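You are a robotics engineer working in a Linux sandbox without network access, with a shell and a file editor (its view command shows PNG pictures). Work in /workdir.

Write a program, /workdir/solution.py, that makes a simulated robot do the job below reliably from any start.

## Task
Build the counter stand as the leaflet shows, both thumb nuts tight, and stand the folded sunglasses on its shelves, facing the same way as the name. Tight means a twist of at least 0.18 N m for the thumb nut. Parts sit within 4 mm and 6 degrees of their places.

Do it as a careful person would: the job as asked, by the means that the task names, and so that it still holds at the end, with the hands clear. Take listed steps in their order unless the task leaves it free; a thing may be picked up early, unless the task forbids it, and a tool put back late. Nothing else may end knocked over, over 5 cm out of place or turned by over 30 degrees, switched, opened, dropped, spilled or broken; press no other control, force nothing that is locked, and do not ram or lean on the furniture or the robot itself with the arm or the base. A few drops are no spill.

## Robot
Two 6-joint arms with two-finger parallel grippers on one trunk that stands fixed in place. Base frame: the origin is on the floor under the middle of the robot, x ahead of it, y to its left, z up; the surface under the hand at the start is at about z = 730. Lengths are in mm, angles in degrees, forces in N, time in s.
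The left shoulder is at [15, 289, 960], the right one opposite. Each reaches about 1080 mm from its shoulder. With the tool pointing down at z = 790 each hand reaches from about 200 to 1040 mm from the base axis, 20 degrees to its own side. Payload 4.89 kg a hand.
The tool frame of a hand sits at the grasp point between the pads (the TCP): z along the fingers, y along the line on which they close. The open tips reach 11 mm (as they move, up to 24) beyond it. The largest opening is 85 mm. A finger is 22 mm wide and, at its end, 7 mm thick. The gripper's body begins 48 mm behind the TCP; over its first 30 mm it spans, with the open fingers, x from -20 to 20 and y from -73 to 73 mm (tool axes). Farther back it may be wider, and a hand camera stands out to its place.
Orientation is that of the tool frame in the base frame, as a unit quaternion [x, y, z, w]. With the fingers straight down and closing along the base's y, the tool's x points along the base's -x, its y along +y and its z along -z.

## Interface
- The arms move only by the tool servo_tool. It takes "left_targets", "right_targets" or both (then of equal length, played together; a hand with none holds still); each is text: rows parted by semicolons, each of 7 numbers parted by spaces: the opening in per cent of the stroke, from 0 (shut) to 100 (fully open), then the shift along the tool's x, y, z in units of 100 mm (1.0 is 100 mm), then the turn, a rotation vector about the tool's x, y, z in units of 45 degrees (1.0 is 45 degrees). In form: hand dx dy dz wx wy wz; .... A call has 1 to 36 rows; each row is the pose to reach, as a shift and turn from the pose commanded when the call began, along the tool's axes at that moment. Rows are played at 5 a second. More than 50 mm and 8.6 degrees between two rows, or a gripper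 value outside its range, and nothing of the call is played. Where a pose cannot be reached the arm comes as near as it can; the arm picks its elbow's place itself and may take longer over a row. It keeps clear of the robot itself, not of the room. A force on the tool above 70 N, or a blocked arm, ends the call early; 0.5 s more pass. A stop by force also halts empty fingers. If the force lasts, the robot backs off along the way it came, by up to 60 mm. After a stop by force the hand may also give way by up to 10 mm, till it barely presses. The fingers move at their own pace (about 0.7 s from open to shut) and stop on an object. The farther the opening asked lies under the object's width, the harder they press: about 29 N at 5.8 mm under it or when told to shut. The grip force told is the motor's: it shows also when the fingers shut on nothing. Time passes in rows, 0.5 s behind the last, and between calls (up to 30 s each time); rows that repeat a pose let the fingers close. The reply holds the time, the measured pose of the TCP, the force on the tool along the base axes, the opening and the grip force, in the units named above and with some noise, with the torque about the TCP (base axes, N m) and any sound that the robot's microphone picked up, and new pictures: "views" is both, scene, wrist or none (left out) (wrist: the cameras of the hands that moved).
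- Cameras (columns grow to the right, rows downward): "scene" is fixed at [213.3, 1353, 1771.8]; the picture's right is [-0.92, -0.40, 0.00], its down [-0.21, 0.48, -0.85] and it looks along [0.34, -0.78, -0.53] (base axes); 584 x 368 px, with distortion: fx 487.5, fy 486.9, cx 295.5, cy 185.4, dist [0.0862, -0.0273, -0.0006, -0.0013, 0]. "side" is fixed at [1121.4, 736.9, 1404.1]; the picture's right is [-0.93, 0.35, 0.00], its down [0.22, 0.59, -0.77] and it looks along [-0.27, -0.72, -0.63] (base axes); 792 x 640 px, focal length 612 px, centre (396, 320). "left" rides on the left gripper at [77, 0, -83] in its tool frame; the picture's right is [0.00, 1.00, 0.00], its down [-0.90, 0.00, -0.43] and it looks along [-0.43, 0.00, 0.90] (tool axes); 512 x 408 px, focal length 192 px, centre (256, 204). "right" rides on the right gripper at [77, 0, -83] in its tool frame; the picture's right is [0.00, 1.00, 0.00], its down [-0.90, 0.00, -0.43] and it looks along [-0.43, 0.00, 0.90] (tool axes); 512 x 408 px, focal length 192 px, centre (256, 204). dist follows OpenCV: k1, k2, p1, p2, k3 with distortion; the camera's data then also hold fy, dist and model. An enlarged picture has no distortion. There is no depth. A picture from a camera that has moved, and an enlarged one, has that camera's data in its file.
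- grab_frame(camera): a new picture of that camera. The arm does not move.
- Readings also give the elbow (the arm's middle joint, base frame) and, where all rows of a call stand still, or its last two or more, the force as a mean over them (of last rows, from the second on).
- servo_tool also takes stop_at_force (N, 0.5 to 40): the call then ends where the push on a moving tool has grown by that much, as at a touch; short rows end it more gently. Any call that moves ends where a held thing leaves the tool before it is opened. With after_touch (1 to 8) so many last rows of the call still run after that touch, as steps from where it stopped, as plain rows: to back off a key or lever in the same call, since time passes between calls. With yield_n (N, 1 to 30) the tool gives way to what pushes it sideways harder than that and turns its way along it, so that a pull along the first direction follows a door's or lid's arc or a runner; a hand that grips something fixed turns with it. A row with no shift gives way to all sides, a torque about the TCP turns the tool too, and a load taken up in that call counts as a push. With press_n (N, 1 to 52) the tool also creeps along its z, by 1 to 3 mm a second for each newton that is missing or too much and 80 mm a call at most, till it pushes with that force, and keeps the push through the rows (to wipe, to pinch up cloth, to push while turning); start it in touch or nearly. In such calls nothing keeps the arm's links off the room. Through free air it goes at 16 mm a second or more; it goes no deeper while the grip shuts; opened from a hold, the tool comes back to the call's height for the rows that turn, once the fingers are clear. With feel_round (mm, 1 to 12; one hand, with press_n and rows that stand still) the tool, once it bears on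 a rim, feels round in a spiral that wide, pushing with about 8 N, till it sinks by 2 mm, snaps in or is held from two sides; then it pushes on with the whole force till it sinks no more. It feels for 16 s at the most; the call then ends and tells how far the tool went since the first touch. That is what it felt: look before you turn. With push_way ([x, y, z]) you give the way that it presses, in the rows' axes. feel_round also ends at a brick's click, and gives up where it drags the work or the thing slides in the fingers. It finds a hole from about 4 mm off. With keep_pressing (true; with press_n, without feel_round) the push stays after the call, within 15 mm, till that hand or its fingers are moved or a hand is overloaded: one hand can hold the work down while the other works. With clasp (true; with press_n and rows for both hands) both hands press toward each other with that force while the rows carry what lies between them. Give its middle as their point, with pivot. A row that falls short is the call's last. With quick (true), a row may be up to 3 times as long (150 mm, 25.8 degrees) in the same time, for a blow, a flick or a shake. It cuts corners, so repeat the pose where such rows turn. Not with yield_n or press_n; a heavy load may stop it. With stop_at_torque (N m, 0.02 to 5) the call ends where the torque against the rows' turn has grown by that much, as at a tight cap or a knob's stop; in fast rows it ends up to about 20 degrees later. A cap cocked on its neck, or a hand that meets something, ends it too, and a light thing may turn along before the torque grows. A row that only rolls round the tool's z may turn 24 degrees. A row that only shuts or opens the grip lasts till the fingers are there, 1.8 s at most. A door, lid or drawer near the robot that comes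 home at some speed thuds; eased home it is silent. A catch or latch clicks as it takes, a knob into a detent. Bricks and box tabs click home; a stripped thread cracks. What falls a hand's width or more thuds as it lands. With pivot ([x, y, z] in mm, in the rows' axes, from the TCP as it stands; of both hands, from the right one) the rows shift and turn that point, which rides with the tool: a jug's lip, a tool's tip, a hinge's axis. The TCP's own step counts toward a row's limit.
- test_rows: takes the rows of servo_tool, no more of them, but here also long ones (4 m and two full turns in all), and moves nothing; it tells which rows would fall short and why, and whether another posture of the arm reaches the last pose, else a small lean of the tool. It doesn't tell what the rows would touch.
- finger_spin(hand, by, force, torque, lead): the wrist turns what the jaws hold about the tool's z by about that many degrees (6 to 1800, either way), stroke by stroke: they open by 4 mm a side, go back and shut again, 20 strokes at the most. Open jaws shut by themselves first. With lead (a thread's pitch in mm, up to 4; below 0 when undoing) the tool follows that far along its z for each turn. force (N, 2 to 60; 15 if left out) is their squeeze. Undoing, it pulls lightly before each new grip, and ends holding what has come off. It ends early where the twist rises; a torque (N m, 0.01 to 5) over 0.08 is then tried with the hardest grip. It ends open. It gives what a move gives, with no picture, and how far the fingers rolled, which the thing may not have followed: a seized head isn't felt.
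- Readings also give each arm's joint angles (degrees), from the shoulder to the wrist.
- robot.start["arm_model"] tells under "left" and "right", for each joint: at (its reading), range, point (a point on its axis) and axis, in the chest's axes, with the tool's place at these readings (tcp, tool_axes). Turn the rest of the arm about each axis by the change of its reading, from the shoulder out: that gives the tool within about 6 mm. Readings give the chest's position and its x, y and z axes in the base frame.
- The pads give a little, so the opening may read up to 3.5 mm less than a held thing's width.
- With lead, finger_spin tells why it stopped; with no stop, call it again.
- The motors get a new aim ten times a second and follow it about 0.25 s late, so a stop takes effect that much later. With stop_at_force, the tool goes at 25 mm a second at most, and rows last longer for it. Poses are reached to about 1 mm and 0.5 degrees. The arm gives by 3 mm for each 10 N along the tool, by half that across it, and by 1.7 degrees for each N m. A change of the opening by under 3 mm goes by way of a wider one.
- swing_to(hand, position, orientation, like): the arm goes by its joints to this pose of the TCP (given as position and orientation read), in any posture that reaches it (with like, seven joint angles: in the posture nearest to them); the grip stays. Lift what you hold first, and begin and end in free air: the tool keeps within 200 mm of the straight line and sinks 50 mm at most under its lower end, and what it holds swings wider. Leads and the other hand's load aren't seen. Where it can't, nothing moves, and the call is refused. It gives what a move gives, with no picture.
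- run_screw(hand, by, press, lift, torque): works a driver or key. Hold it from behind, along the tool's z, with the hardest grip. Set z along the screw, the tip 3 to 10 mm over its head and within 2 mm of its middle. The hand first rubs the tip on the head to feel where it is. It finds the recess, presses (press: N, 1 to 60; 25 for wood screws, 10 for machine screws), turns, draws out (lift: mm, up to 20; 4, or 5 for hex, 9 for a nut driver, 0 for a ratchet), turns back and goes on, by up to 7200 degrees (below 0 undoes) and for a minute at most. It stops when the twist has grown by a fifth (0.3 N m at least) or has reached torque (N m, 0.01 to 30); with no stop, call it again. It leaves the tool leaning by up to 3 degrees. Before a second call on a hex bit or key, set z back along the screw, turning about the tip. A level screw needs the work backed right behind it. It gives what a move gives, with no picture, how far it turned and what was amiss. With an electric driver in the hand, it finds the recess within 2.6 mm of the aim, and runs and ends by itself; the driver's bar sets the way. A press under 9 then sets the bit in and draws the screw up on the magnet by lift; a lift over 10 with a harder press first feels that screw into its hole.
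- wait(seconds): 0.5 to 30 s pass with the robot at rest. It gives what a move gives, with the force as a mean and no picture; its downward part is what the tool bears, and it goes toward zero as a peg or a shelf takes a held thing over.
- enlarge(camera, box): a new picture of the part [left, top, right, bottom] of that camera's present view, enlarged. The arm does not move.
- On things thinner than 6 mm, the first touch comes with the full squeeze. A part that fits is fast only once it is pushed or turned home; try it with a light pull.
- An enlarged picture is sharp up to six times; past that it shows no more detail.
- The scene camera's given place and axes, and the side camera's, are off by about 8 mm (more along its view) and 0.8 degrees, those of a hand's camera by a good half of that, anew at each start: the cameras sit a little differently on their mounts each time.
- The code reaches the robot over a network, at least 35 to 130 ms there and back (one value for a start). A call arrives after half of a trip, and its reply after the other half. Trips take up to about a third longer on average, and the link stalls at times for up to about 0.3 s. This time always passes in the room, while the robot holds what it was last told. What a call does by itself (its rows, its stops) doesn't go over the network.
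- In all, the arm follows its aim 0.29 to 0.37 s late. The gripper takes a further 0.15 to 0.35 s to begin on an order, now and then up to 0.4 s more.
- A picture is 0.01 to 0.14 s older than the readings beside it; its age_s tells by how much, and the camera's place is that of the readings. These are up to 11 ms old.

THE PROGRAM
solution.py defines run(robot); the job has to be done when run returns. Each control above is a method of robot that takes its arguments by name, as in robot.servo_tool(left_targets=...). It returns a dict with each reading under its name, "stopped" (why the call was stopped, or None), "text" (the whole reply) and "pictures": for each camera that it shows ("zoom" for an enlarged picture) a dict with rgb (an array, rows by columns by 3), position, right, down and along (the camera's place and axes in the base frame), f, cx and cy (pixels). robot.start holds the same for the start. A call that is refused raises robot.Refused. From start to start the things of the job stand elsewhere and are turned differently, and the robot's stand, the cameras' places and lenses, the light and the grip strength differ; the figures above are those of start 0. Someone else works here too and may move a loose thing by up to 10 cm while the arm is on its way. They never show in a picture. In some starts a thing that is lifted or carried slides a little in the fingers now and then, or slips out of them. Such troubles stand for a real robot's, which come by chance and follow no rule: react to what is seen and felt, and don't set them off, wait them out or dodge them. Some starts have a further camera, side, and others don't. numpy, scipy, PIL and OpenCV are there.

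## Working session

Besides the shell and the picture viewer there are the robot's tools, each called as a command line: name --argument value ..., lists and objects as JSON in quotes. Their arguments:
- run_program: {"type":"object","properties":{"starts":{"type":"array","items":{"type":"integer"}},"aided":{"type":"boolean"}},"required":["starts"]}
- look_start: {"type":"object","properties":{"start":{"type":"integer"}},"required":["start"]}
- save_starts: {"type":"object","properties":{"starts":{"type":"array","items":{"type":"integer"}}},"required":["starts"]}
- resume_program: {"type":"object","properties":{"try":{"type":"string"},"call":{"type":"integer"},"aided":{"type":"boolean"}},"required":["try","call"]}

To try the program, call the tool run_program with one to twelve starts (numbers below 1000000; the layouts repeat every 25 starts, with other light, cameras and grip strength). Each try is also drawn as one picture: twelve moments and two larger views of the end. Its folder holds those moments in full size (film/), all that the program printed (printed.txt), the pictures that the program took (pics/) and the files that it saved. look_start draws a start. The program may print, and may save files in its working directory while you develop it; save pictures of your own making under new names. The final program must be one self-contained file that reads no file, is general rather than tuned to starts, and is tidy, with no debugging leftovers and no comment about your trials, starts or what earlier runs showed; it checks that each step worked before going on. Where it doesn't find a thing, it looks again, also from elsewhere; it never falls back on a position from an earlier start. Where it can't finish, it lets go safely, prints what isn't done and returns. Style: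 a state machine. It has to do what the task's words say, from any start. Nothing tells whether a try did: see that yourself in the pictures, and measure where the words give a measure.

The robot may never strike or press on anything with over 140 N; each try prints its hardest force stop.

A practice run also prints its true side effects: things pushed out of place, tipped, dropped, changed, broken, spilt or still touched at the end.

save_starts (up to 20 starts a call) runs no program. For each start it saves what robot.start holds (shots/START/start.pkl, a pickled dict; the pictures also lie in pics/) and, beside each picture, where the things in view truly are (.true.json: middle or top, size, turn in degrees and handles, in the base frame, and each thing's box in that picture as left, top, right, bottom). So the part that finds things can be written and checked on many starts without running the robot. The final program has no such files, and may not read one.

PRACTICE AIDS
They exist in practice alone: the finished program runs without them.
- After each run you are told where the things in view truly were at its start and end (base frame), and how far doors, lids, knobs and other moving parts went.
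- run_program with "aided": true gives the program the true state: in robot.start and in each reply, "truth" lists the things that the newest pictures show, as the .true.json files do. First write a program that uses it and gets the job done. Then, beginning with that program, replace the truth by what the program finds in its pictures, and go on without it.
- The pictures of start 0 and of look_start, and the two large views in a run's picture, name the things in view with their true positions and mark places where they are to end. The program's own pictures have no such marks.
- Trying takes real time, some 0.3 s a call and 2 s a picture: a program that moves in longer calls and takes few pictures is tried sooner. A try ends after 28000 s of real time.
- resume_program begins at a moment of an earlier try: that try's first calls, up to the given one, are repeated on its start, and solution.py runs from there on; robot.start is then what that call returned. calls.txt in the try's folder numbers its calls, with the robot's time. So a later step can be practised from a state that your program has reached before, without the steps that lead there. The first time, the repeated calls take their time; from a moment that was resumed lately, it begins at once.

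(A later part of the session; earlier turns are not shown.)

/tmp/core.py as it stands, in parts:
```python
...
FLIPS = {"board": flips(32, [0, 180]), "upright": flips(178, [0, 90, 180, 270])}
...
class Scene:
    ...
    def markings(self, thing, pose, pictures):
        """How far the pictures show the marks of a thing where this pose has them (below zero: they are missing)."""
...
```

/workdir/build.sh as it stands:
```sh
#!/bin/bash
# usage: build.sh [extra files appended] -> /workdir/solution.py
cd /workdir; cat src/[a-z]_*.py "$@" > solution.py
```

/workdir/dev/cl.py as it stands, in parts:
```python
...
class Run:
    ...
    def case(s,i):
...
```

```bash
cd /workdir; cat src/g_job.py; cat dev/log.py
```

```text
# ---------------------------------------------------------------------------- the job

SNUG, TIGHT = 0.1, 0.26
ROUNDS = 10


class Job(Cell):
    """The state machine: each state does its work and returns the next one."""

    def __init__(self, robot):
        super().__init__(robot)
        self.done, self.tight, self.first_pictures = {}, [], []
        self.step = self.thing = self.plan = self.origin = self.last_seen = None
        self.rounds = 0

    def work(self):
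        state = self.survey
        while state:
            try:
                state = state()
            except (Trouble, self.robot.Refused) as trouble:
                print(f"{state.__name__}: {trouble}")
                self.rounds += 1
                state = self.recover if self.rounds < ROUNDS else self.give_up

    @property
    def holder(self):
        return next((arm for arm in self.arms if arm.load), None)

    def seat(self, step):
        return self.foot.pose @ step.seat

    def seated(self, thing):
        """The thing as it would be in the present step's seat."""
        return Thing(thing.name, self.seat(self.step), self.foot, self.step.entry + 5)

    def sits(self, thing, step, height=3):
        misses = inv(self.seat(step)) @ thing.pose @ thing.shape.turns
        x, y, z = place_of(misses[0])
        return np.hypot(x, y) < 6 and abs(z) < height and length(turn_of(misses)).min() < (15 if thing.shape is NUT else 7)

    def survey(self):
        """Finds the table and everything on it."""
        self.things, self.first_pictures = [], []
        pictures = self.first_pictures
        for arm in self.arms:
            self.find_pads(self.look(arm, carry(arm.tool, PADS.corners)))
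        for aside in (0, 70, -70):
            pictures += self.sweep(aside)
            self.find_table(pictures)
            self.discover("easel", pictures)
            if self.calibrate(pictures):
                for name in SHAPES:
                    self.discover(name, pictures, fallen=aside < 0 and bool(SHAPES[name].grips))
                if not any(self.lacking(step.name) for step in STEPS):
                    break
        if not self.named("foot"):
            raise Trouble("the foot is not to be seen")
        return self.align_cameras

    def align_cameras(self):
        """Takes close pictures of the foot from all sides, to learn how the hand cameras are mounted."""
        points, pictures = carry(self.foot.pose, FOOT.corners * (0.8, 1, 1)), self.first_pictures
        for arm in self.arms:
            tools = [STRAIGHT_DOWN]
            for slants, distance in (((10, 0, 20), 230), ((40, 30), 260), ((25, 10), 170), ((40, 30), 260), ((25, 10), 170)):
                def novel(_, options):
                    return -np.minimum(apart(options[:, None], np.array(tools))[1].min(1), 100) / 40

                if self.observe(arm, points, slants, (distance, distance + 60), novel):
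                    pictures.append(self.look(arm, points))
                    tools.append(arm.tool)
            self.park(arm)
        if not self.calibrate(pictures):
            raise Trouble("the pictures of the foot do not agree")
        self.step, self.first_pictures = STEPS[0], []
        return self.choose

    def choose(self):
        """Goes on to the first open step, and plans the way of its part."""
        for self.step in (step for step in STEPS if step not in self.done):
            things = [thing for thing in self.named(self.step.name) if thing not in self.done.values()]
            things = [thing for thing in things if thing.carrier is self.foot] or things
            if not things:
                return self.give_up
            if self.sits(things[0], self.step) and not things[0].unsure and (things[0].shape is not NUT or things[0] in self.tight):
                self.done[self.step], self.rounds = things[0], 0
                continue
            if things[0].shape is BOARD and things[0].unsure:
                self.thing = things[0]
                return self.identify
            plans = {Planner(self, thing, self.step).from_table(): thing for thing in things}
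            self.plan = best_of(plans)
            self.rounds += 1
            if not self.plan or self.rounds >= ROUNDS:
                return self.give_up
            self.thing = plans[self.plan]
            return self.approach
        return self.inspect

    def identify(self):
        """Looks at the part from one side after another, till its marks tell which way round it is."""
        thing, holder, turns = self.thing, self.holder, FLIPS[self.thing.name]
        votes, likely = 0, np.ones(len(turns), bool)
        self.park(*self.arms)
        for distance in (260, 200, 340, 260):
            faces = np.concatenate([(thing.pose @ turns[likely])[:, :3, :3] @ mark.inward for mark in MARKS[thing.name]])
            pictures = self.view(thing.corners, (55, 45, 65), distance + np.array([0, 100, 220]),
                                 lambda rays, _: 4 * (1 - (rays @ faces.T).max(1)))
            if holder:
                pictures.append(self.look(holder, thing.corners))
                self.measure_hold(holder, pictures)
            elif not self.relocate(thing, pictures):
                return self.miss(thing)
            votes += np.array([self.markings(thing, pose, pictures) for pose in thing.pose @ turns])
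            likely = votes > votes.max() - 0.3
            if likely.sum() == 1:
                turn = turns[likely][0]
                thing.pose, thing.unsure = thing.pose @ turn, False
                if holder:
                    holder.turn_load(turn)
                    self.origin.pose = self.origin.pose @ turn
                return self.carry_on if holder else self.choose
        raise Trouble(f"it can't be made out which way round the {thing.name} is")

    def approach(self):
        """Brings the open hand before the part and looks whether it is still there."""
        arm, grip, thing = self.plan.arm, self.plan.grip, self.thing
        self.park(self.other(arm))
        self.travel(arm, thing.pose @ grip.taken().tool @ along(Z, -STAND_OFF), grip.opening())
        planned = thing.pose
        if not self.relocate(thing, [self.look(arm, np.concatenate([thing.corners, place_of(planned) + 35 * CUBE]))]):
            return self.miss(thing)
        if thing.shape is NUT:
            thing.pose = frame(place_of(thing.pose) - place_of(planned)) @ planned
        return self.take if close(thing.pose, planned, 7, 5) else self.choose

    def take(self):
        """Grips the part and lifts it free."""
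        arm, grip, thing = self.plan.arm, self.plan.grip, self.thing
        self.close_in(arm, thing.pose @ grip.taken().tool)
        fit = self.measure(self.expected(thing, 2), [self.look(arm, thing.corners, 0.3)], thing)
        if fit.sight > 0.25 and (fit.agreement < 0.05 or apart(fit.pose, thing.pose)[0] > 5):
            raise Trouble(f"the {thing.name} is no longer between the fingers")
        if thing.shape is NUT and self.sits(thing, self.step, 9):
            arm.grip = grip
            return self.tighten
        self.origin = replace(thing)
        self.clasp(arm, thing, grip)
        thing.carrier, thing.rise = None, Thing.rise
        self.glide(arm, along(Z, self.origin.rise) @ arm.command, 10)
        return self.carry_on

    def carry_on(self):
        """Plans the way on for the part as it is held."""
        arm = self.holder
        self.park(self.other(arm))
        self.plan = Planner(self, self.thing, self.step).onward({arm: ([arm.grip], np.zeros(1))})
        if not self.plan:
            return self.put_back
        return {"seat": self.mount, "put down": self.put_down, "hand over": self.hand_over}[self.plan.action]

    def put_down(self):
        """Lays the part where a hand can take it afresh."""
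        self.set_down(self.holder, self.plan.pose)
        self.thing.pose = self.plan.pose
        return self.choose

    def put_back(self):
        """Returns the part to where it was taken from."""
        self.set_down(self.holder, self.origin.pose, self.origin.rise - 5 if self.origin.carrier else 0)
        self.thing.move_to(self.origin)
        return self.choose

    def hand_over(self):
        """Passes the part to the other hand."""
        giver, grip, thing = self.holder, self.plan.next_grip, self.thing
        taker = self.other(giver)
        self.travel(giver, self.plan.pose @ giver.hold)
        self.travel(taker, thing.pose @ grip.tool @ along(Z, -STAND_OFF), grip.opening())
        self.measure_hold(giver, [self.look(arm, thing.corners) for arm in self.arms])
        self.close_in(taker, thing.pose @ grip.tool)
        self.clasp(taker, thing, grip)
        self.let_go(giver)
        return self.carry_on

    def mount(self):
        """Aims the part at what it goes on, and lowers it into its seat."""
        arm, step, thing, seat = self.holder, self.step, self.thing, self.seat(self.step)
        offset = inv(seat) @ self.plan.pose
        drop = offset[2, 3]
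        arm.turn_load(about(Z, -turn_of(offset)[2]))
        pictures = self.hover(arm, along(Z, drop) @ seat, step.entry - drop, place_of(seat) + step.entry * Z)
        if thing.unsure:
            return self.identify
        if not close(arm.hold, arm.grip.tool, 9, 8):
            arm.grip = replace(arm.grip, tool=arm.hold)
            raise Trouble(f"the {thing.name} has shifted in the hand")
        mouth = self.measure_mouth(pictures)
        if "glasses" in thing.name:
            self.lower(arm, *[blend(mouth, seat, 0.5)] * 2, step.entry, 3, 3)
        elif thing.shape is NUT:
            self.lower(arm, mouth, mouth, step.entry, 6, 8)
            return self.tighten
        elif drop:
            self.lower(arm, along(Z, drop + 6) @ mouth, along(Z, drop + 6) @ seat, step.entry - drop - 6, 6, 2)
        else:
            self.lower(arm, mouth, seat if step.supports else mouth, step.entry, 6, 2)
        return self.release

    def measure_mouth(self, pictures):
        """The present step's seat, put where the parts that it goes on are seen to stand."""
        step, seat, shifts = self.step, self.seat(self.step), []
        for support, nominal in ([(self.done[STEPS[number]], self.seat(STEPS[number])) for number in step.supports]
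                                 or [(self.foot, self.foot.pose)]):
            guess = Guess(support.shape, nominal, nominal @ along(Z, 14), np.array([1, 1, 0.5, 1.5, 1.5, 1.5]))
            if support.shape is FOOT:
                guess = Guess(FOOT, nominal, seat, np.array([1.5, 1.5, 0.5, 0, 0, 0.3]))
            fit = self.measure(guess, pictures, support)
            if fit.sight > 0.2 and fit.agreement < 0 and fit.quality < 0.4:
                self.last_seen = place_of(seat)
                raise Trouble(f"the {support.name} is not in its place")
            shifts.append(fit.pose @ inv(nominal))
        left, right = (carry(shift @ seat, np.array([(x, 0, step.entry)]))[0]
                       for shift, x in ((shifts[0], -62), (shifts[-1], 62)))
        x = unit((right - left) * (1, 1, 0))
        mouth = frame_of_axes((left + right) / 2 - step.entry * Z, x, np.cross(Z, x), Z)
        if step.name == "nut":
            mouth = self.measure(Guess(STUD, mouth, mouth, np.array([1.5, 1.5, 0.3, 0, 0, 0])), pictures).pose
        return mouth

    def tighten(self):
        """Turns the nut stroke by stroke: lightly till it is snug, then slowly with the full grip."""
        arm = self.plan.arm
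        arm.load, grip, seat = None, arm.grip, self.seat(self.step)
        axis = seat @ about(Z, turn_of(inv(seat) @ arm.tool @ inv(grip.tool))[2])
        obstacles = np.concatenate([self.obstacles(self.thing), self.other(arm).body()])
        first, last = stroke_range(arm, axis @ along(Z, 1), grip, obstacles)

        def swing(end, pace, sink, **options):
            start = turn_of(inv(axis) @ arm.command @ inv(grip.tool))[2]
            shares = np.linspace(0, 1, int(abs(end - start) / pace) + 2)[1:]
            poses = axis @ along(Z, 2 - sink * shares) @ about(Z, start + shares * (end - start))
            return self.play(arm, poses @ grip.tool, **options)

        stops = 0
        for turned in range(0, 4500, first - last):
            self.set_fingers(arm, grip.opening(releasing=True))
            swing(first, 22, 0, quick=True)
            firm = stops or turned > 2800
            self.set_fingers(arm, 0 if firm else grip.width - 3.5)
            if not arm.holding or abs(arm.width - grip.width) > 4:
                raise Trouble("the nut is not on its post")
            stopped = (swing(last, 3, 1, stop_at_torque=TIGHT) if firm else
                       swing(last, 20, 1.5, quick=True, stop_at_torque=SNUG))
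            stops = stops + 1 if stopped else 0
            if stops == 3:
                self.tight.append(self.thing)
                return self.release
        self.thing.move_to(self.seated(self.thing))
        raise Trouble("the nut does not come tight")

    def release(self):
        """Lets go, and looks whether the part sits in its place."""
        arm, thing = self.plan.arm, self.thing
        thing.move_to(self.seated(thing))
        self.let_go(arm)
        found = self.relocate(thing, [self.look(hand, thing.corners, 0.25) for hand in self.arms])
        self.park(self.other(arm))
        return self.choose if found else self.miss(thing)

    def inspect(self):
        """Looks the finished stand over."""
        self.park(*self.arms)
        pictures = self.view(np.concatenate([thing.corners for thing in self.done.values()]), (45, 55, 35), (360, 440, 520))
        for step, thing in self.done.items():
            fit = self.measure(self.expected(thing, 2), pictures, thing)
            if thing.shape.colour and fit.sight > 0.5 and not fit.plausible:
                self.step = step
                return self.miss(self.done.pop(step))
        print("The stand is built and the sunglasses stand on it.")
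        return None

    def miss(self, thing, place=None):
        print(f"the {thing.name} is not where it was expected")
        self.thing, self.last_seen = thing, place_of(thing.pose) if place is None else place
        return self.search

    def search(self):
        """Looks for a missing part round the place where it was last seen, then all over the table."""
        thing = self.thing
        self.park(*self.arms)
        ring = (*self.last_seen[:2], self.table + 30) + CUBE * (140, 140, 30)
        pictures = self.view(ring, (20, 35, 5, 50), (360, 440, 520))
        for aside in (None, 0, 70):
            if aside is not None:
                pictures += self.sweep(aside)
            for base in self.named("foot") + self.named("block"):
                fit = self.measure(self.expected(base, 1), pictures, base)
                if fit.sight > 0.3 and fit.agreement < 0.1 and fit.quality < 0.4:
                    self.relocate(base, pictures)
            if self.holder:
                self.last_seen = None
                return self.carry_on
            if self.relocate(thing, pictures, fallen=True):
                nearer = self.view(thing.corners, (35, 20, 50), 170 + thing.shape.radius + np.array([0, 80, 160]))
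                if self.relocate(thing, nearer + pictures[:2], fallen=True):
                    self.last_seen = None
                    return self.choose
        return self.give_up

    def recover(self):
        """Draws the empty hands back after trouble, and takes the work up again."""
        for arm in self.arms:
            arm.command = arm.tool
        for arm in self.arms:
            dropped = arm.load and not arm.holding
            if dropped:
                thing, arm.load, self.last_seen = arm.load, None, place_of(arm.load.pose)
                places = [self.origin, self.seated(thing)]
                thing.move_to(min(places, key=lambda place: length((place_of(place.pose) - self.last_seen)[:2])))
            others = np.concatenate([self.obstacles(), self.other(arm).body()])
            if dropped or not arm.load and clearance(arm.body(), others) < 25:
                self.set_fingers(arm, max(arm.opening, min(arm.width + RELEASE_SLACK, STROKE)))
                self.glide(arm, arm.command @ along(Z, -STAND_OFF), stop_at_force=15)
        if not self.step:
            return self.survey
        if self.last_seen is not None:
            return self.search
        return self.carry_on if self.holder else self.choose

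    def give_up(self):
        """Puts back what is held, clears the hands and tells what is left undone."""
        for action in (self.recover, lambda: self.holder and self.put_back(), lambda: self.park(*self.arms)):
            try:
                action()
            except (Trouble, self.robot.Refused) as trouble:
                print(f"give_up: {trouble}")
        print("Not done:", ", ".join(step.name for step in STEPS if step not in self.done) or "the last check")
        return None


def run(robot):
    Job(robot).work()

import pickle,time,traceback,builtins,sys
np.set_printoptions(precision=1,suppress=True,linewidth=190)
NM={'concrete foot':'foot','drilled block':'block','grooved upright':'upright','long maple post':'long post','short maple post':'short post','mirror panel':'mirror','name board':'board','small shelf':'shelf','thumb nut':'nut','sample sunglasses':'glasses'}
NAME={id(v):k for k,v in SHAPES.items()}; NAME[id(STUD)]='stud'; NAME[id(PADS)]='pads'
class Dev(Job):
    truth=[]; cases=[]; pics={}; t=0; state=''; notes=[]; quiet=False
    def work(self):
        for n in 'survey align_cameras choose identify approach take carry_on put_down put_back hand_over mount tighten release inspect search recover give_up'.split():
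            def wrap(f,n=n):
                def g():
                    self.state=n; c0=time.process_time()
                    if n not in('choose','carry_on'): print('%4.0f %s %s'%(self.t,n.upper(),self.step.name if self.step else ''))
                    if n in('put_back','search','recover','give_up'): self.notes.append('%.0f %s %s'%(self.t,n,self.step.name if self.step else ''))
                    try: return f()
                    except (Trouble,self.robot.Refused) as e: self.notes.append('%.0f %s: %s'%(self.t,n,str(e)[:90])); raise
                    finally:
                        p=self.plan
                        if n in('choose','carry_on') and p: print('     plan',self.step.name,p.arm.name,p.action,'%.1f'%p.cost,'spot',p.grip.spot,'w',p.grip.width,'skew %.0f'%length(turn_of(p.grip.skew)),'lean %.0f'%np.degrees(np.arccos(np.clip(-p.grip.tool[2,2],-1,1))),'cpu %.0f'%(time.process_time()-c0))
                        if n in('survey','align_cameras'): print('     cam',[a.camera_error.round(2).tolist() for a in self.arms],'foot',[t.pose[:3,3] for t in self.named('foot')],len(self.things))
                g.__name__=n; return g
            setattr(self,n,wrap(getattr(self,n)))
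        super().work()
    def call(self,control,**a):
        R=self.robot; me=self
        class P:
            Refused=R.Refused
            def __getattr__(s,k):
                def f(**a):
                    r=getattr(R,k)(**a); me.t=r.get('t',me.t)
                    if r.get('pictures') and r.get('truth') is not None: me.truth=[t for t in r['truth'] if t['name'] in NM]
                    h='left' if 'left_targets' in a else 'right'
                    snd=[l for l in r['text'].split('\n') if 'heard' in l]
                    if snd: me.notes.append('%.0f %s %s'%(me.t,me.state,snd[0]))
                    if r.get('stopped') or snd or 'press_n' in a or (me.state=='tighten' and 'stop_at_torque' in a):
                        A=me.arms[h=='right']; z=''
                        if me.step and me.state in('mount','tighten') and A.hold is not None:
                            T=frame(r[h+'_position'],np.degrees(Rotation.from_quat(r[h+'_orientation']).as_rotvec())); d=inv(me.seat(me.step))@T@inv(A.hold if A.load else A.grip.tool); z='at %s %.0f'%(place_of(d),turn_of(d)[2])
                        print('       >',(r.get('stopped') or '-').split('hand): ')[-1][:48],*snd,z,'F',np.array(r[h+'_force']),'tz',r[h+'_torque'][2],'w',r[h+'_gripper_width'],r[h+'_finger_force'],{k:v for k,v in a.items() if k.startswith(('stop','press'))})
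                    return r
                return f
        self.robot=P()
        try: return super().call(control,**a)
        finally: self.robot=R
    def look(self,arm,points,margin=.12):
        p=super().look(arm,points,margin); p.n=len(self.pics); p.truth=self.truth
        self.pics[p.n]=dict(png=cv2.imencode('.png',p.rgb)[1],arm=arm.name,screens=p.screens,mount=p.mount,focal=p.focal,centre=p.centre,truth=self.truth,t=self.t)
        return p
    def clasp(self,arm,thing,grip):
        try: super().clasp(arm,thing,grip)
        finally: print('     clasp w',arm.width,arm.squeeze,'F',arm.force)
    def vs(self,shape,pose,pictures):
        n=NAME[id(shape)].replace('orange ','').replace('white ',''); c=[t for p in pictures for t in p.truth if NM[t['name']]==n]
        if not c: return ''
        mid=carry(pose,(shape.middle*(1,n!='glasses',1))[None])[0]; t=min(c[::-1],key=lambda t:round(length(t['centre']-mid),1))
        return '| true %s yaw %.0f tilt %d'%((t['centre']-mid),(t['yaw']-np.degrees(np.arctan2(pose[1,0],pose[0,0]))+180)%360-180,t['tilt'])
    def keep(self,kind,shape,pictures,without,fit,**kw):
        self.cases.append(dict(kind=kind,state=self.state,t=self.t,shape=NAME[id(shape)],pics=[p.n for p in pictures],things=[(t.name,t.pose.copy(),t in without) for t in self.things],
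            cams={a.name:(a.camera_error.copy(),a.table_tone) for a in self.arms},outline=self.table_outline,fit=dict(fit.__dict__),**kw))
        return '     #%d %s %s q%.2f a%.2f s%.2f'%(len(self.cases)-1,kind,NAME[id(shape)],fit.quality,fit.agreement,fit.sight)
    def measure(self,guess,pictures,*without):
        f=super().measure(guess,pictures,*without); d=inv(guess.pivot)@f.pose@inv(guess.pose)@guess.pivot
        s=self.keep('measure',guess.shape,pictures,without,f,guess=(guess.pose,guess.pivot,guess.doubt))
        if self.state not in('survey','align_cameras'): print(s,'shift',place_of(d),turn_of(d),self.vs(guess.shape,f.pose,pictures))
        return f
    def find(self,shape,pictures,*without,**kw):
        f=super().find(shape,pictures,*without,**kw); print(self.keep('find',shape,pictures,without,f,**kw),'at',place_of(f.pose),'up',f.pose[2,:3],self.vs(shape,f.pose,pictures)); return f
    def calibrate(self,pictures):
        ok=super().calibrate(pictures)
        if not self.named('foot'): print('     no foot'); return ok
        self.keep('calibrate',FOOT,pictures,[],Fit(self.foot.pose)); print('     calibrated',ok,self.vs(FOOT,self.foot.pose,pictures)); return ok
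    def markings(self,*a):
        v=super().markings(*a); print('     markings %.2f'%v); return v
def run(robot):
    j=Dev(robot)
    try: j.work()
    except Exception: print(traceback.format_exc()[-1500:])
    pickle.dump((j.cases,j.pics),open('cases.pkl','wb'))
    import resource
    print(' '*2000+'\nt=%.0f done %d/12 rss %d cpu %.0f'%(j.t,len(j.done),resource.getrusage(0).ru_maxrss/1024,time.process_time()),*j.notes[:22],sep='\n')
```

```bash
cd /workdir; sed -n 278,308p src/d_vision.py; cat dev/fake.py; cat dev/cl.py dev/fb.py dev/mk.py; cat dev/t3.py dev/t5.py
```

```text
    """A shape's supposed pose, and how far it may be off along and about the axes of a pivot."""
    shape: Shape
    pose: np.ndarray
    pivot: np.ndarray
    doubt: np.ndarray

    def poses(self, shifts):
        return self.pivot @ shifted(shifts) @ inv(self.pivot) @ self.pose

    def search(self, views, shifts=None, scatter=None):
        """The shift that the views speak for most, by random search from the given or from likely shifts."""
        rng = np.random.default_rng(1)
        doubt = np.asarray(self.doubt, float)
        if shifts is None:
            shifts, scatter = rng.normal(size=(600, 6)) * doubt * np.linspace(0, 1.5, 600)[:, None], doubt * 0.4
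        shifts = shifts[:, None]
        for chains, share in ((60, 1), (30, 0.8), (16, 0.6), (10, 0.45), (6, 0.3), (4, 0.2), (2, 0.12), (1, 0.1), (1, 0)):
            flat = shifts.reshape(-1, 6)
            tolerance = 1 + share * min(np.max(scatter), 4)
            poses = self.poses(flat)
            gains, sights = np.hstack([sum(view.agreement(batch, tolerance) for view in views)
                                       for batch in np.array_split(poses, len(poses) // 1000 + 1)])
            scores = (gains / (sights + 0.4) - 0.004 * ((flat / np.maximum(doubt, 1e-6)) ** 2).sum(1)).reshape(shifts.shape[:2])
            best = shifts[np.arange(len(shifts)), scores.argmax(1)][np.argsort(-scores.max(1))]
            cells = np.round(best / (6 * share * scatter + 1e-3))
            best = best[np.sort(np.unique(cells, axis=0, return_index=True)[1])[:chains]]
            count = 10 + 100 // chains
            shifts = best[:, None] + rng.normal(size=(len(best), count, 6)) * scatter * share * (np.arange(count) > 0)[:, None]
        return best[0]

    def matches(self, picture, pose, reach, boxes):
"""kinematic stand-in robot with mocked vision, to catch errors before a real run"""
import sys; sys.path[:0]=['/workdir','/workdir/dev']
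import os,pickle,numpy as np,importlib,io,contextlib
import off
import solution as S
class Fake:
    class Refused(Exception): pass
    def __init__(s,n,slip=None):
        s.start=pickle.load(open(f'/workdir/shots/{n}/start.pkl','rb')); s.r={k:v for k,v in s.start.items() if k not in('pictures','arm_model')}; s.n=0; s.r['text']=''
        s.T={h:S.Arm(h,s.start).tool for h in('left','right')}; s.W=[(t.name,t.pose) for t in off.things(n)]+[('easel',S.frame((1020,265,730),(0,0,-92)))]; s.turned=0; s.w={}; s.slip=slip; s.worst=99
    def servo_tool(s,left_targets=None,right_targets=None,**k):
        j=s.job; h='left' if left_targets else 'right'; arm=j.arms[h=='right']; R=np.array([[float(x) for x in r.split()] for r in (left_targets or right_targets).split(';')]); assert len(R)<=36
        F=np.concatenate([[np.eye(4)],S.frame(R[:,1:4]*100,R[:,4:]*45)]); d,a=S.apart(F[:-1],F[1:]); q=3 if k.get('quick') else 1; assert d.max()<=50*q and a.max()<=8.6*q,(d.max(),a.max())
        m=arm.solve(s.T[h]@F)[1].min()
        if m<-.5: print('   !! margin %.1f in'%m,j.state)
        s.T[h]=s.T[h]@F[-1]; s.r['t']+=.2*len(R)+.7; s.n+=1; s.r['stopped']=None; o=R[-1,0]*.85
        if arm.load and k.get('stop_at_force',99)<7:
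            floor=j.seat(j.step)[2,3]+6*(j.step.name=='nut') if j.state=='mount' else j.origin.pose[2,3] if j.state in('put_back','give_up') else 730
            z=(s.T[h]@S.inv(arm.hold))[2,3]
            if z<floor: s.T[h][2,3]+=floor-z; s.r['stopped']='force'
        if 'stop_at_torque' in k:
            s.turned+=a.sum()
            if s.turned>1800: s.r['stopped']='torque'
        elif j.state!='tighten': s.turned=0
        if j.state in('take','tighten'): s.w[h]=j.plan.grip.width
        if j.state=='hand_over' and arm is not j.plan.arm: s.w[h]=j.plan.next_grip.width
        if s.slip and arm.load and j.state=='mount' and j.step.name==s.slip: s.slip=None; s.w[h]=0; s.r['stopped']='left the tool'
        w=s.w.get(h,0); s.r[h+'_gripper_width']=max(o,w); s.r[h+'_finger_force']=float(np.clip(5*(w-o),0,29))
        s.r[h+'_position']=s.T[h][:3,3].copy(); s.r[h+'_orientation']=S.Rotation.from_matrix(s.T[h][:3,:3]).as_quat()
        s.r[h+'_joint angles']=np.insert(arm.solve(s.T[h])[0],2,0)
        return dict(s.r)
    def wait(s,seconds): s.r['t']+=seconds; return dict(s.r,stopped=None)
    def enlarge(s,camera,box):
        C=s.T[camera]@S.CAMERA_MOUNT; s.pics=getattr(s,'pics',0)+1
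        return dict(text='',stopped=None,pictures={'zoom':dict(rgb=np.zeros((40,50,3),np.uint8),position=C[:3,3],right=C[:3,0],down=C[:3,1],along=C[:3,2],f=300,cx=256,cy=204)})
def find(self,shape,pictures,*w,**k):
    for n,p in f.W:
        if S.SHAPES[n] is shape and not any(t.name==n and np.allclose(t.pose,p) for t in self.things): return S.Fit(p,1,.7,1)
    return S.Fit(np.eye(4))
def measure(self,g,p,*w):
    ok=self.state!='survey' or any(S.SHAPES[n] is g.shape and S.apart(q,g.pose)[0]<5 for n,q in f.W)
    return S.Fit(g.pose,1,.7 if ok else -.3,1)
def table(self,p): self.table_outline=S.cv2.convexHull(np.float32([(600,-720),(1300,-720),(1300,520),(600,520)]))
S.Scene.find=find; S.Scene.measure=measure; S.Scene.find_table=table; S.Scene.calibrate=lambda s,p:bool(s.named('foot')) or not s.things.append(S.Thing('foot',dict(f.W)['foot']))
S.Scene.find_pads=lambda s,p:None
S.Scene.markings=lambda s,b,pose,p: 1. if np.allclose(pose,b.pose) else 0.
os.chdir('/tmp')
for n in eval(sys.argv[1]):
    f=Fake(n,*sys.argv[2:3]); f.job=j=S.Dev(f); j.notes=[]; j.cases=[]; j.pics={}; out=io.StringIO(); t0=S.time.time()
    with contextlib.redirect_stdout(out):
        try: j.work()
        except Exception: j.notes.append(S.traceback.format_exc()[-1200:])
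    open(f'/tmp/fake{n}.txt','w').write(out.getvalue())
    print(n,'done',len(j.done),'t %.0f calls %d pics %d cpu %.0f'%(f.r['t'],f.n,f.pics,S.time.time()-t0),j.notes[:6],[l for l in out.getvalue().split('\n') if '!!' in l][:4],flush=True)
from vl import *
ALL=dict(SHAPES,stud=STUD,pads=PADS)
NEWCAMS=pickle.load(open('/workdir/dev/newcams.pkl','rb'))
class Run:
    def __init__(s,run):
        s.C,s.raw=pickle.load(open(f'/workdir/runs/{run}/cases.pkl','rb')); s.arms={n:A(n) for n in('left','right')}; s.cache={}; s.name=run
    def pic(s,n):
        if n not in s.cache:
            if len(s.cache)>40: s.cache.clear()
            s.cache[n]=pic_of(s.raw[n],s.arms); s.cache[n].truth=s.raw[n]['truth']
        return s.cache[n]
    def case(s,i):
        c=s.C[i]; S=Scene(); S.table_outline=c['outline']; S.things=[Thing(n,p) for n,p,w in c['things']]
        for n,(e,t) in c['cams'].items(): s.arms[n].camera_error,s.arms[n].table_tone=e.copy(),t
        if s.name in NEWCAMS and c['state'] not in('survey','align_cameras'):
            for n,a in s.arms.items(): a.camera_error=NEWCAMS[s.name][n].copy()
        wo=[t for t,(n,p,w) in zip(S.things,c['things']) if w]
        held=c['state'] in('mount','hand_over','put_down','put_back') and 'guess' in c and c['guess'][2][4]>=5
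        for a in s.arms.values(): a.load=wo[0] if held else None
        g=Guess(ALL[c['shape']],*c['guess']) if 'guess' in c else None
        return S,g,[s.pic(n) for n in c['pics']],wo
NM2=dict(NM,**{'sample sunglasses':'glasses'})
def vs(name,pose,P):
    shape=ALL[name]; n=name.split()[-1] if 'glasses' in name else name; c=[t for p in P for t in p.truth if NM2[t['name']]==n]
    if not c: return None
    mid=carry(pose,(shape.middle*(1,n!='glasses',1))[None])[0]; t=min(c[::-1],key=lambda t:round(length(t['centre']-mid),1))
    return np.r_[t['centre']-mid,(t['yaw']-np.degrees(np.arctan2(pose[1,0],pose[0,0]))+180)%360-180,t['tilt']]
def show(run,idx,k=.8,cols=3,tint=False,crop=None):
    R=Run(run) if isinstance(run,str) else run; ims=[]
    for i in idx:
        S,g,P,wo=R.case(i); c=R.C[i]; sh=ALL[c['shape']]
        for p in P[:4]:
            ims.append(draw(p,[(sh,c['fit']['pose'])]+([(sh,g.pose,(0,0,255))] if g and 0 else []),k,boxes=S.solids(*wo),label='#%d %s'%(i,p.arm.name),crop=crop))
            if tint: ims.append(cv2.resize(cv2.cvtColor((p.tint(sh.colour)*255).astype(np.uint8),cv2.COLOR_GRAY2BGR),None,fx=k,fy=k))
    mont(ims,cols)
if __name__=='__main__': show(sys.argv[1],eval(sys.argv[2]),*map(eval,sys.argv[3:]))
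"""re-run the logged find cases"""
from cl import *
import multiprocessing as mp, glob
def one(run):
    R=Run(run); out=[]
    for i,c in enumerate(R.C):
        if c['kind']!='find' or not eval(FILT): continue
        S,g,P,wo=R.case(i); t0=time.time(); f=S.find(ALL[c['shape']],P,*wo,rests=c['rests']); o=c['fit']
        e=vs(c['shape'],f.pose,P) if c['shape']!='easel' else None
        out.append('%s #%d %-14s n%d worth %.2f q%.2f a%.2f s%.2f (was a%.2f s%.2f) moved %.1f %s %.0fs'%(run[-7:],i,c['shape'],len(P),f.worth,f.quality,f.agreement,f.sight,o['agreement'],o['sight'],apart(f.pose,o['pose'])[0],e,time.time()-t0))
    return out
FILT=sys.argv[2] if len(sys.argv)>2 else 'True'
if __name__=='__main__':
    runs=sorted(p.split('/')[-2] for pat in sys.argv[1].split(',') for p in glob.glob('/workdir/runs/'+pat+'/cases.pkl'))
    print(*sum(mp.Pool(2).map(one,runs,1),[]),sep='\n')
from cl import *
import glob
for p in sorted(glob.glob('/workdir/runs/'+sys.argv[1]+'/cases.pkl')):
    R=Run(p.split('/')[-2])
    for i,c in enumerate(R.C):
        if c['shape']=='board' and c['state'] in('read_name','mount','approach','search') and c['fit']['agreement']>.3:
            S,g,P,wo=R.case(i); b=wo[0]; out=[]
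            for pose in c['fit']['pose']@FLIPS['board']:
                o=[]
                for pic in P:
                    n=S.shades(b,carry(pose,NAME_FIELD),pose[:3,1],pic); *so,rim=S.shades(b,carry(pose,SOCKET_FIELD),pose[:3,2],pic).reshape(4,2)
                    if np.isfinite(n).mean()>.4: o.append('n%.3f'%np.nanmedian(abs(n[4:]-n[:-4])))
                    if np.isfinite(rim-so).any(): o.append('s%.2f'%np.nanmean(abs(rim-so)))
                out.append('%5.1f %-22s'%(S.markings(b,pose,P),' '.join(o)))
            print(R.name,i,'%-9s'%c['state'],*out)
from off import *
class FR:
    def __init__(s,st): s.start=st
def mkcell(s):
    c=Cell(FR(start(s))); c.things=things(s)
    pts=np.concatenate([carry(t.pose,t.shape.corners) for t in c.things])[:,:2].astype(np.float32)
    c.table_outline=cv2.convexHull(np.float32([(600,-720),(1300,-720),(1300,520),(600,520)]))
    c.things.append(Thing('easel',frame((1020,265,730),(0,0,-92))))
    return c
if __name__=='__main__':
  for s in eval(sys.argv[1]):
    c=mkcell(s); left=list(c.things); out=[]; t0=time.time()
    for st in STEPS:
        ps=[(Planner(c,th,st).from_table(),th) for th in left if th.name==st.name]
        p,th=min(ps,key=lambda x:x[0].cost if x[0] else 999)
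        left.remove(th)
        out.append('%s%s%s%.1f'%(p.arm.name[0].upper(),{'seat':'','put down':'-put','hand over':'-hand'}[p.action],'*'*(not np.allclose(p.grip.skew,np.eye(4))),p.cost) if p else '[%s NONE]'%st.name)
        th.pose=c.foot.pose@st.seat
    print(s,' '.join(out),'%.1fs'%(time.time()-t0),flush=True)
"""plans for fallen things"""
from t3 import *
import multiprocessing as mp
def one(s):
    c=mkcell(s); left=list(c.things); out={}; rng=np.random.default_rng(s)
    for k,st in enumerate(STEPS):
        th=[t for t in left if t.name==st.name][0]; left.remove(th); p0=th.pose; th.carrier,th.rise=None,15
        if k in KS:
          for ri,rest in enumerate(th.shape.rests):
            if ri==0 and th.shape.tall: continue
            rest=frame((*-carry(rest,th.shape.middle[None])[0,:2],730))@rest
            for tr in range(400):
                th.pose=frame((*(p0[:2,3]+rng.normal(size=2)*(15+tr/3)),0),Z*rng.uniform(-180,180))@rest
                if clearance(th.hull,c.obstacles(th)[2:],20)>15 and th.pose[0,3]>620: break
            t0=time.time(); p=Planner(c,th,st).from_table()
            out[st.name,ri]=('%s%.0f'%({'seat':'s','put down':'p','hand over':'h'}[p.action],p.cost) if p else '--',time.time()-t0)
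        th.pose=c.foot.pose@st.seat
    return out
KS=eval(sys.argv[2]) if len(sys.argv)>2 else (0,1,2,4,6,9,10)
if __name__=='__main__':
    O=mp.Pool(2).map(one,eval(sys.argv[1]),1)
    for k in O[0]: print('%-16s'%k[0],SHAPES[k[0]].rests[k[1]][2,:3].round(1).tolist(),*['%4s'%o[k][0] for o in O],'cpu %.0f'%max(o[k][1] for o in O))
```

```bash
cd /workdir; ./build.sh dev/log.py; cd dev; time python fake.py '[1,5,24]'; cat off.py vl.py ed.py
```

```text
import 2.5
1 done 12 t 726 calls 334 pics 100 cpu 48 [] []
5 done 12 t 734 calls 341 pics 102 cpu 60 [] []
24 done 12 t 762 calls 349 pics 102 cpu 66 [] []
import sys,pickle,time,glob,importlib; sys.path[:0]=['/tmp','/workdir/dev']
import subprocess; subprocess.run('cat /workdir/src/[a-z]_*.py > /tmp/core.py',shell=True)
t0=time.time()
from core import *
print('import %.1f'%(time.time()-t0))
import core
from lay import layout,get
np.set_printoptions(precision=2,suppress=True,linewidth=170)
def tpose(t):
    T=frame([*t['centre'][:2],t['foot_top_z'][0]],[0,0,t['yaw']])
    return T@frame((0,21,0)) if 'shelf' in t['name'] else T
SH={'concrete foot':FOOT,'drilled block':BLOCK,'grooved upright':UPRIGHT,'long maple post':LONG_POST,'short maple post':SHORT_POST,'mirror panel':MIRROR,'name board':BOARD,'sample sunglasses':SHAPES['white glasses'],'small shelf':SHELF,'thumb nut':NUT}
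NM={'concrete foot':'foot','drilled block':'block','grooved upright':'upright','long maple post':'long post','short maple post':'short post','mirror panel':'mirror','name board':'board','small shelf':'shelf','thumb nut':'nut'}
def from_truth(L):
    return [Thing(NM.get(t['name']) or ('orange glasses' if t['size'][2]==44 else 'white glasses'),tpose(t)) for t in L if t['name'] in SH]
def things(s):
    W=from_truth(layout(s))
    if not any(t.name=='block' for t in W):
        lp=[t for t in W if t.name=='long post'][0]; W.append(Thing('block',lp.pose@frame((-45,71.5,-6))))
    b=[t for t in W if t.name=='block'][0]
    for t in W:
        if t.name in('upright','mirror','short post','long post'): t.carrier,t.rise=b,26
    return W
def start(s): return pickle.load(open(f'/workdir/shots/{s}/start.pkl','rb'))
if __name__=='__main__':
    for n in 'FOOT BLOCK SHORT_POST LONG_POST UPRIGHT SHELF NUT MIRROR BOARD WHITE_GLASSES EASEL'.split():
        S=getattr(core,n); print(n,len(S.edges),len(S.faces),len(S.grips))
    for s in range(25):
        W=things(s); print(s,len(W),' '.join('%s(%d,%d|%d)'%(t.name[:3],*t.pose[:2,3],turn_of(t.pose)[2]) for t in W if t.name in('foot','block','board','shelf','nut','orange glasses','white glasses')))
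from off import *
import types
from mont import mont
SHAPE=SHAPES
class A:
    def __init__(s,n): s.name=n; s.camera_error=np.zeros(6); s.load=None; s.landmarks=[]; s.table_tone=np.zeros(3,np.float32)
def pic_of(p,arms):
    m=p['mount']; return Picture(dict(rgb=cv2.imdecode(p['png'],1),position=m[:3,3],right=m[:3,0],down=m[:3,1],along=m[:3,2],f=p['focal'],cx=p['centre'][0]+.5,cy=p['centre'][1]+.5),arms[p['arm']],p['screens'])
def load(run):
    C=pickle.load(open(f'/workdir/runs/{run}/cases.pkl','rb')); arms={n:A(n) for n in('left','right')}
    for c in C:
        c['P']=[pic_of(p,arms) for p in c['pics']]; c['T']=[Thing(n,T) for n,T in c['things']]
    return C,arms
def solids(T,*wo): return np.concatenate([np.zeros((0,4,4))]+[t.pose@t.shape.solids for t in T if t not in wo])
def draw(pic,items,k=1.0,g=.7,boxes=None,crop=None,label=None):
    im=cv2.resize((255*(pic.rgb[:,:,::-1]/255.)**g).astype(np.uint8),None,fx=k,fy=k,interpolation=cv2.INTER_CUBIC)
    for shape,pose,*col in items:
        w=showing(shape.edges,place_of(inv(pose)@pic.camera)); P=carry(pose,shape.edges[:,0])
        hid=hidden(place_of(pic.camera),P,np.concatenate([pose@shape.solids]+([pic.screens,boxes] if boxes is not None else [])))
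        for u,ww in zip(((pic.project(P)+.5)*k-.5)[~hid],w[~hid]):
            if ww>0 and abs(u).max()<5000: cv2.circle(im,tuple(np.round(u*16).astype(int)),10,col[0] if col else ((0,255,0) if ww>.7 else (255,255,0)),-1,cv2.LINE_AA,4)
    if crop:
        u=pic.project(carry(items[0][1],items[0][0].corners))*k; lo=np.clip(u.min(0)-crop,0,None).astype(int); hi=(u.max(0)+crop).astype(int); im=im[lo[1]:hi[1],lo[0]:hi[0]].copy()
    if label: cv2.putText(im,label,(3,14),0,.5,(0,255,255),1)
    return im
import os
def cal(run):
    C,arms=load(run); T=C[0]['T']; foot=[t for t in T if t.name=='foot'][0]
    f=f'/tmp/cal_{run}.pkl'
    for n,a in arms.items():
        P=[p for p in C[0]['P'] if p.arm is a]; v=[]
        for p in P:
            u=p.project(np.array([(x,y,730) for x in range(640,1000,10) for y in range(-500,400,10)],float)); u=u[p.within(u)]
            v.append(sample(p.tone,u[None])[0])
        v=np.concatenate(v); a.table_tone=(np.median(v-v[:,1:2],0)+np.median(v[:,1])).astype(np.float32)
    if not os.path.exists(f):
        g=Guess(FOOT,foot.pose,foot.pose,np.array([10,10,1,.05,.05,3.]))
        r=g.polish(C[1]['P']+C[0]['P'],solids(T,foot),np.zeros(6),(12,12,8,8,5,3,2,1.5,1,1),list(arms.values()))
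        pickle.dump((r.pose,{n:a.camera_error for n,a in arms.items()}),open(f,'wb'))
    pose,E=pickle.load(open(f,'rb'))
    for n,a in arms.items(): a.camera_error=E[n]
    for c in C:
        for t in c['T']:
            if t.name=='foot': t.pose=pose
    return C,arms
def rect(pic,pose,axes,rng,k=5,g=.7):
    # rectified view on a plane of the part: origin o, axes a,b
    o,a,b=axes; U,V=np.meshgrid(np.arange(rng[0],rng[1],1/k),np.arange(rng[3],rng[2],-1/k))
    im=sample(pic.rgb,pic.project(carry(pose,np.array(o)+U[...,None]*a+V[...,None]*b)))
    im=(255*(im[:,:,::-1]/255.)**g).astype(np.uint8).copy()
    for u in range(int(np.ceil(rng[0]/10))*10,rng[1],10):
        for v in range(int(np.ceil(rng[2]/10))*10,rng[3],10): cv2.circle(im,(int((u-rng[0])*k),int((rng[3]-v)*k)),2 if u==0 or v==0 else 1,(0,255,0),-1)
    return im
def old(s):
    P,T=pickle.load(open(f'/workdir/runs/009_start{s}/survey.pkl','rb')); arms={n:A(n) for n in('left','right')}
    return [Picture(p,arms[p['hand']],np.zeros((0,4,4))) for p in P],from_truth(T)
def err(T,name,pose):
    c=[t for t in T if t.name==name]
    if not c: return '?'
    t=min(c,key=lambda t:length(place_of(t.pose)-place_of(pose))); d=inv(t.pose)@pose; return '%5.1f %5.1f %4.1f|%6.1f'%(*place_of(d),turn_of(d)[2])
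def fs(f): return 'q%.2f a%.2f s%.1f n%d'%(f.quality,f.agreement,f.sight,f.support)
def sub(path,*pairs):
    path='/workdir/'+path; s=open(path).read()
    for a,b in pairs:
        assert s.count(a)==1,(path,a,s.count(a))
        s=s.replace(a,b)
    open(path,'w').write(s)
real	2m59.279s
user	2m54.141s
sys	0m0.854s
```

```bash
cd /workdir/dev; sed -i "s/,rests=c\['rests'\])/,fallen=c.get('fallen',len(c.get('rests',[0]))>1))/" fb.py; python - <<'E'
from cl import *
for run in ['012_start0','014_start7','014_start10','014_start12','014_start13']:
    R=Run(run)
    for i,c in enumerate(R.C):
        if c['kind']=='find' and c['state'] not in('survey',): print(run,i,c['state'],c['shape'],len(c['pics']),len(c.get('rests',[])))
E
time python fb.py '012_start0,014_start7' "c['state']=='search'"
```

```text
import 2.8
012_start0 72 search shelf 2 4
012_start0 140 search board 2 4
014_start7 59 search long post 2 2
014_start10 114 approach board 1 1
014_start13 80 approach nut 1 1
import 2.4
_start0 #72 shelf          n2 worth 0.83 q0.87 a0.83 s2.15 (was a0.81 s2.31) moved 0.3 [ 0.85  0.35  0.   -0.46  0.  ] 25s
_start0 #140 board          n2 worth 0.87 q0.94 a0.87 s2.02 (was a0.87 s2.05) moved 32.3 [ 0.16 -0.06  0.    0.13 90.  ] 12s
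_start7 #59 long post      n2 worth 0.67 q0.59 a0.67 s2.09 (was a0.29 s0.75) moved 37.6 [ 0.17 -0.22 -0.39 45.59 90.  ] 15s
real	0m39.417s
user	1m3.120s
sys	0m0.494s
```

```bash
cd /workdir/dev; cat > mk.py <<'E'
from cl import *
import glob
NAMEQ=sys.argv[2]
for p in sorted(glob.glob('/workdir/runs/'+sys.argv[1]+'/cases.pkl')):
    R=Run(p.split('/')[-2]); last=None
    for i,c in enumerate(R.C):
        if c['shape']==NAMEQ and c['state'] in('read_name','identify','mount','approach','search','release') and c['fit']['agreement']>.3 and c['pics']!=last:
            last=c['pics']
            S,g,P,wo=R.case(i); b=wo[0]
            print(R.name,i,'%-9s'%c['state'],*['%5.1f'%S.markings(b,pose,P) for pose in c['fit']['pose']@FLIPS[NAMEQ]])
E
python mk.py '01[24]_*' upright; python mk.py '01[24]_*' board
```

```text
import 2.9
012_start0 113 approach    0.0  -3.1   0.0   0.0   0.0   0.0   0.0  -1.5
012_start0 115 mount       0.0  -2.4  -1.6   0.0   0.0   0.0  -3.3  -2.7
012_start0 118 release     0.0  -3.2  -3.4   0.0   0.0   0.0  -1.7  -1.6
012_start0 119 approach    0.0   0.0  -3.5   0.0   0.0   0.0  -1.7   0.0
012_start0 121 mount       0.0   0.0  -0.5  -1.6   0.0  -3.2  -2.7   0.0
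012_start0 124 release     0.0   0.0  -2.7  -2.7   0.0  -1.5  -1.5   0.0
012_start0 129 mount       0.0   0.0   0.0   0.0   0.0   0.0   0.0   0.0
012_start2 90 approach    0.0   0.0   0.0   0.0   0.0   0.0   0.0   0.0
012_start2 92 mount       0.0  -1.7   0.0   0.0   0.0   0.0   0.0  -3.4
012_start2 95 release     0.0  -3.4   0.0   0.0   0.0   0.0   0.0  -1.9
012_start2 96 approach    2.0   0.0   0.0   0.0   0.0   0.0   0.0   0.0
012_start2 98 mount       4.0   0.0   0.0  -1.8   2.0  -3.5   0.0   0.0
012_start2 101 release     2.0   0.0   0.0  -3.3   0.0  -1.7   0.0   0.0
012_start2 106 mount       0.0  -1.7   0.0   0.0   0.0   0.0   0.0   0.0
012_start2 113 mount       2.0  -1.8   0.0   0.0   0.0   0.0   0.0   0.0
012_start2 121 mount       2.0  -3.1   0.0   0.0   0.0   0.0   0.0  -1.7
012_start3 90 approach    0.0   0.0   0.0  -3.5   0.0  -1.7   0.0   0.0
012_start3 92 mount       2.0   0.0   0.0   0.0   0.4  -2.9   0.0   0.0
012_start3 95 release     4.0   0.0   0.0  -3.1   2.0  -1.5   0.0   0.0
012_start3 96 approach    0.0   0.0  -1.7   0.0   0.0   0.0   0.0   0.0
012_start3 98 mount       3.0  -1.5   0.0   0.0   0.4   0.0   0.0  -2.8
012_start3 101 release     4.0  -3.4   0.0   0.0   2.0   0.0   0.0  -1.6
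012_start3 108 mount       0.0   0.0   0.0  -1.7   0.0   0.0   0.0   0.0
012_start3 120 mount       0.0   0.0   0.0  -1.8   0.0   0.0   0.0   0.0
012_start6 131 approach    2.0   0.0   0.0   0.0   0.0   0.0   0.0   0.0
012_start6 133 mount       4.0   0.0   0.0  -1.6   0.7  -3.6   0.0   0.0
012_start6 136 release     4.0   0.0   0.0  -3.3   2.0  -1.8   0.0   0.0
012_start6 137 approach    0.0   0.0  -3.2   0.0   0.0   0.0  -1.6   0.0
012_start6 139 mount       0.0  -1.4  -0.7   0.0   0.0   0.0  -3.3  -2.1
012_start6 142 mount       0.0  -1.6  -1.2   0.0   0.0   0.0  -3.2  -2.6
012_start6 145 release     0.0  -2.3  -3.4   0.0   0.0   0.0  -1.7  -1.5
012_start6 150 mount       0.0   0.0   0.0  -1.0   0.0   0.0   0.0   0.0
012_start6 162 mount       0.0   0.0   0.0  -1.3   0.0   0.0   0.0   0.0
014_start10 92 approach    0.0   0.0   0.0   0.0   0.0   0.0   0.0   0.0
014_start10 94 mount       0.0   0.0   0.0  -1.2   0.0  -2.7   0.0   0.0
014_start10 97 release     0.0   0.0   0.0  -3.1   0.0  -1.6   0.0   0.0
014_start10 98 approach    4.0   0.0   0.0   0.0   2.0   0.0   0.0   0.0
014_start10 100 mount       4.0  -1.7   0.0   0.0   0.4   0.0   0.0  -2.9
014_start10 103 release     4.0  -2.9   0.0   0.0   2.0   0.0   0.0  -1.4
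014_start10 108 mount       2.0   0.0   0.0   0.0   0.0   0.0   0.0   0.0
014_start10 119 mount       0.0   0.0   0.0  -2.4   0.0  -0.9   0.0   0.0
014_start12 88 approach    0.0   0.0   0.0  -3.3   0.0  -1.8   0.0   0.0
014_start12 90 mount       2.0   0.0   0.0  -2.9   0.8  -3.2   0.0   0.0
014_start12 93 release     4.0   0.0   0.0  -3.1   2.0  -1.7   0.0   0.0
014_start12 94 approach    0.0  -3.5   0.0   0.0   0.0   0.0   0.0  -1.8
014_start12 96 mount       0.0  -1.7  -1.6   0.0   0.0   0.0  -2.3  -3.1
014_start12 99 release     0.0  -3.6  -2.9   0.0   0.0   0.0  -1.5  -1.8
014_start12 104 mount       2.0   0.0   0.0  -1.6   0.0   0.0   0.0   0.0
014_start12 120 mount       0.0   0.0  -1.6  -1.5   0.0   0.0   0.0   0.0
014_start13 95 approach    0.0   0.0   0.0  -3.6   0.0  -1.7   0.0   0.0
014_start13 97 mount       2.0   0.0   0.0  -1.6   0.9  -3.4   0.0   0.0
014_start13 100 release     4.0   0.0   0.0  -3.3   2.0  -1.8   0.0   0.0
014_start13 101 approach    0.0  -3.2   0.0   0.0   0.0   0.0   0.0  -1.8
014_start13 103 mount       0.0   0.2  -1.7   0.0   0.0   0.0  -3.3  -3.3
014_start13 106 release     0.0  -3.4  -3.6   0.0   0.0   0.0  -1.7  -1.7
014_start13 113 mount       0.0   0.0   0.0  -0.9   0.0   0.0   0.0   0.0
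014_start13 125 mount       0.0   0.0   0.0  -1.8   0.0   0.0   0.0   0.0
import 1.9
012_start0 132 read_name   2.0   0.0  -2.8  -0.8
012_start0 133 approach    0.0   0.0  -0.9  -0.9
012_start0 137 approach    0.0   0.0  -1.9  -1.9
012_start0 140 search      2.0   0.0   0.0   2.0
012_start0 141 read_name   2.0   0.0   0.0   2.0
012_start2 116 read_name   2.0   0.0  -3.7  -1.7
012_start2 117 approach    0.0   0.0  -1.4  -1.4
012_start2 119 mount       0.0  -0.2   0.2   0.4
012_start2 123 release     0.0  -0.6  -0.5   0.1
012_start3 111 read_name   1.0  -0.5  -4.4  -2.9
012_start3 112 approach    0.0   0.0  -1.0  -1.0
012_start3 116 approach    0.0   0.0  -1.7  -1.7
012_start3 119 mount       1.0   0.0  -1.8  -0.8
012_start3 122 release     1.0   0.0   0.5   1.5
012_start6 153 read_name   1.0  -0.6  -3.4  -1.8
012_start6 154 approach    0.0   0.0  -0.8  -0.8
012_start6 158 approach    0.0   0.0  -1.9  -1.9
012_start6 160 mount       1.0   0.0  -2.9  -1.9
012_start6 164 release     1.0   0.0   0.3   1.3
014_start10 111 read_name   2.0   0.0  -3.4  -1.4
014_start10 112 approach    0.0   0.0  -1.4  -1.4
014_start10 114 approach    0.0   0.0  -0.9  -0.9
014_start10 115 approach    0.0   0.0  -1.0  -1.0
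014_start10 117 mount       1.0   0.0  -1.3  -0.3
014_start10 121 release     1.0   0.0  -0.2   0.8
014_start12 107 read_name   2.0   0.0  -2.7  -0.7
014_start12 108 approach    1.0   0.0  -1.8  -0.8
014_start12 116 approach    0.0   0.0  -1.4  -1.4
014_start12 118 mount       1.0   0.0  -2.1  -1.1
014_start12 122 release     1.0   0.0   0.1   1.1
014_start13 116 read_name  -1.1   0.0  -3.9  -4.9
014_start13 117 approach    0.0   0.0   0.0   0.0
014_start13 121 approach    0.0   0.0  -1.9  -1.9
014_start13 123 mount       1.0   0.0  -1.8  -0.8
014_start13 127 release     1.0   0.0  -0.1   0.9
```

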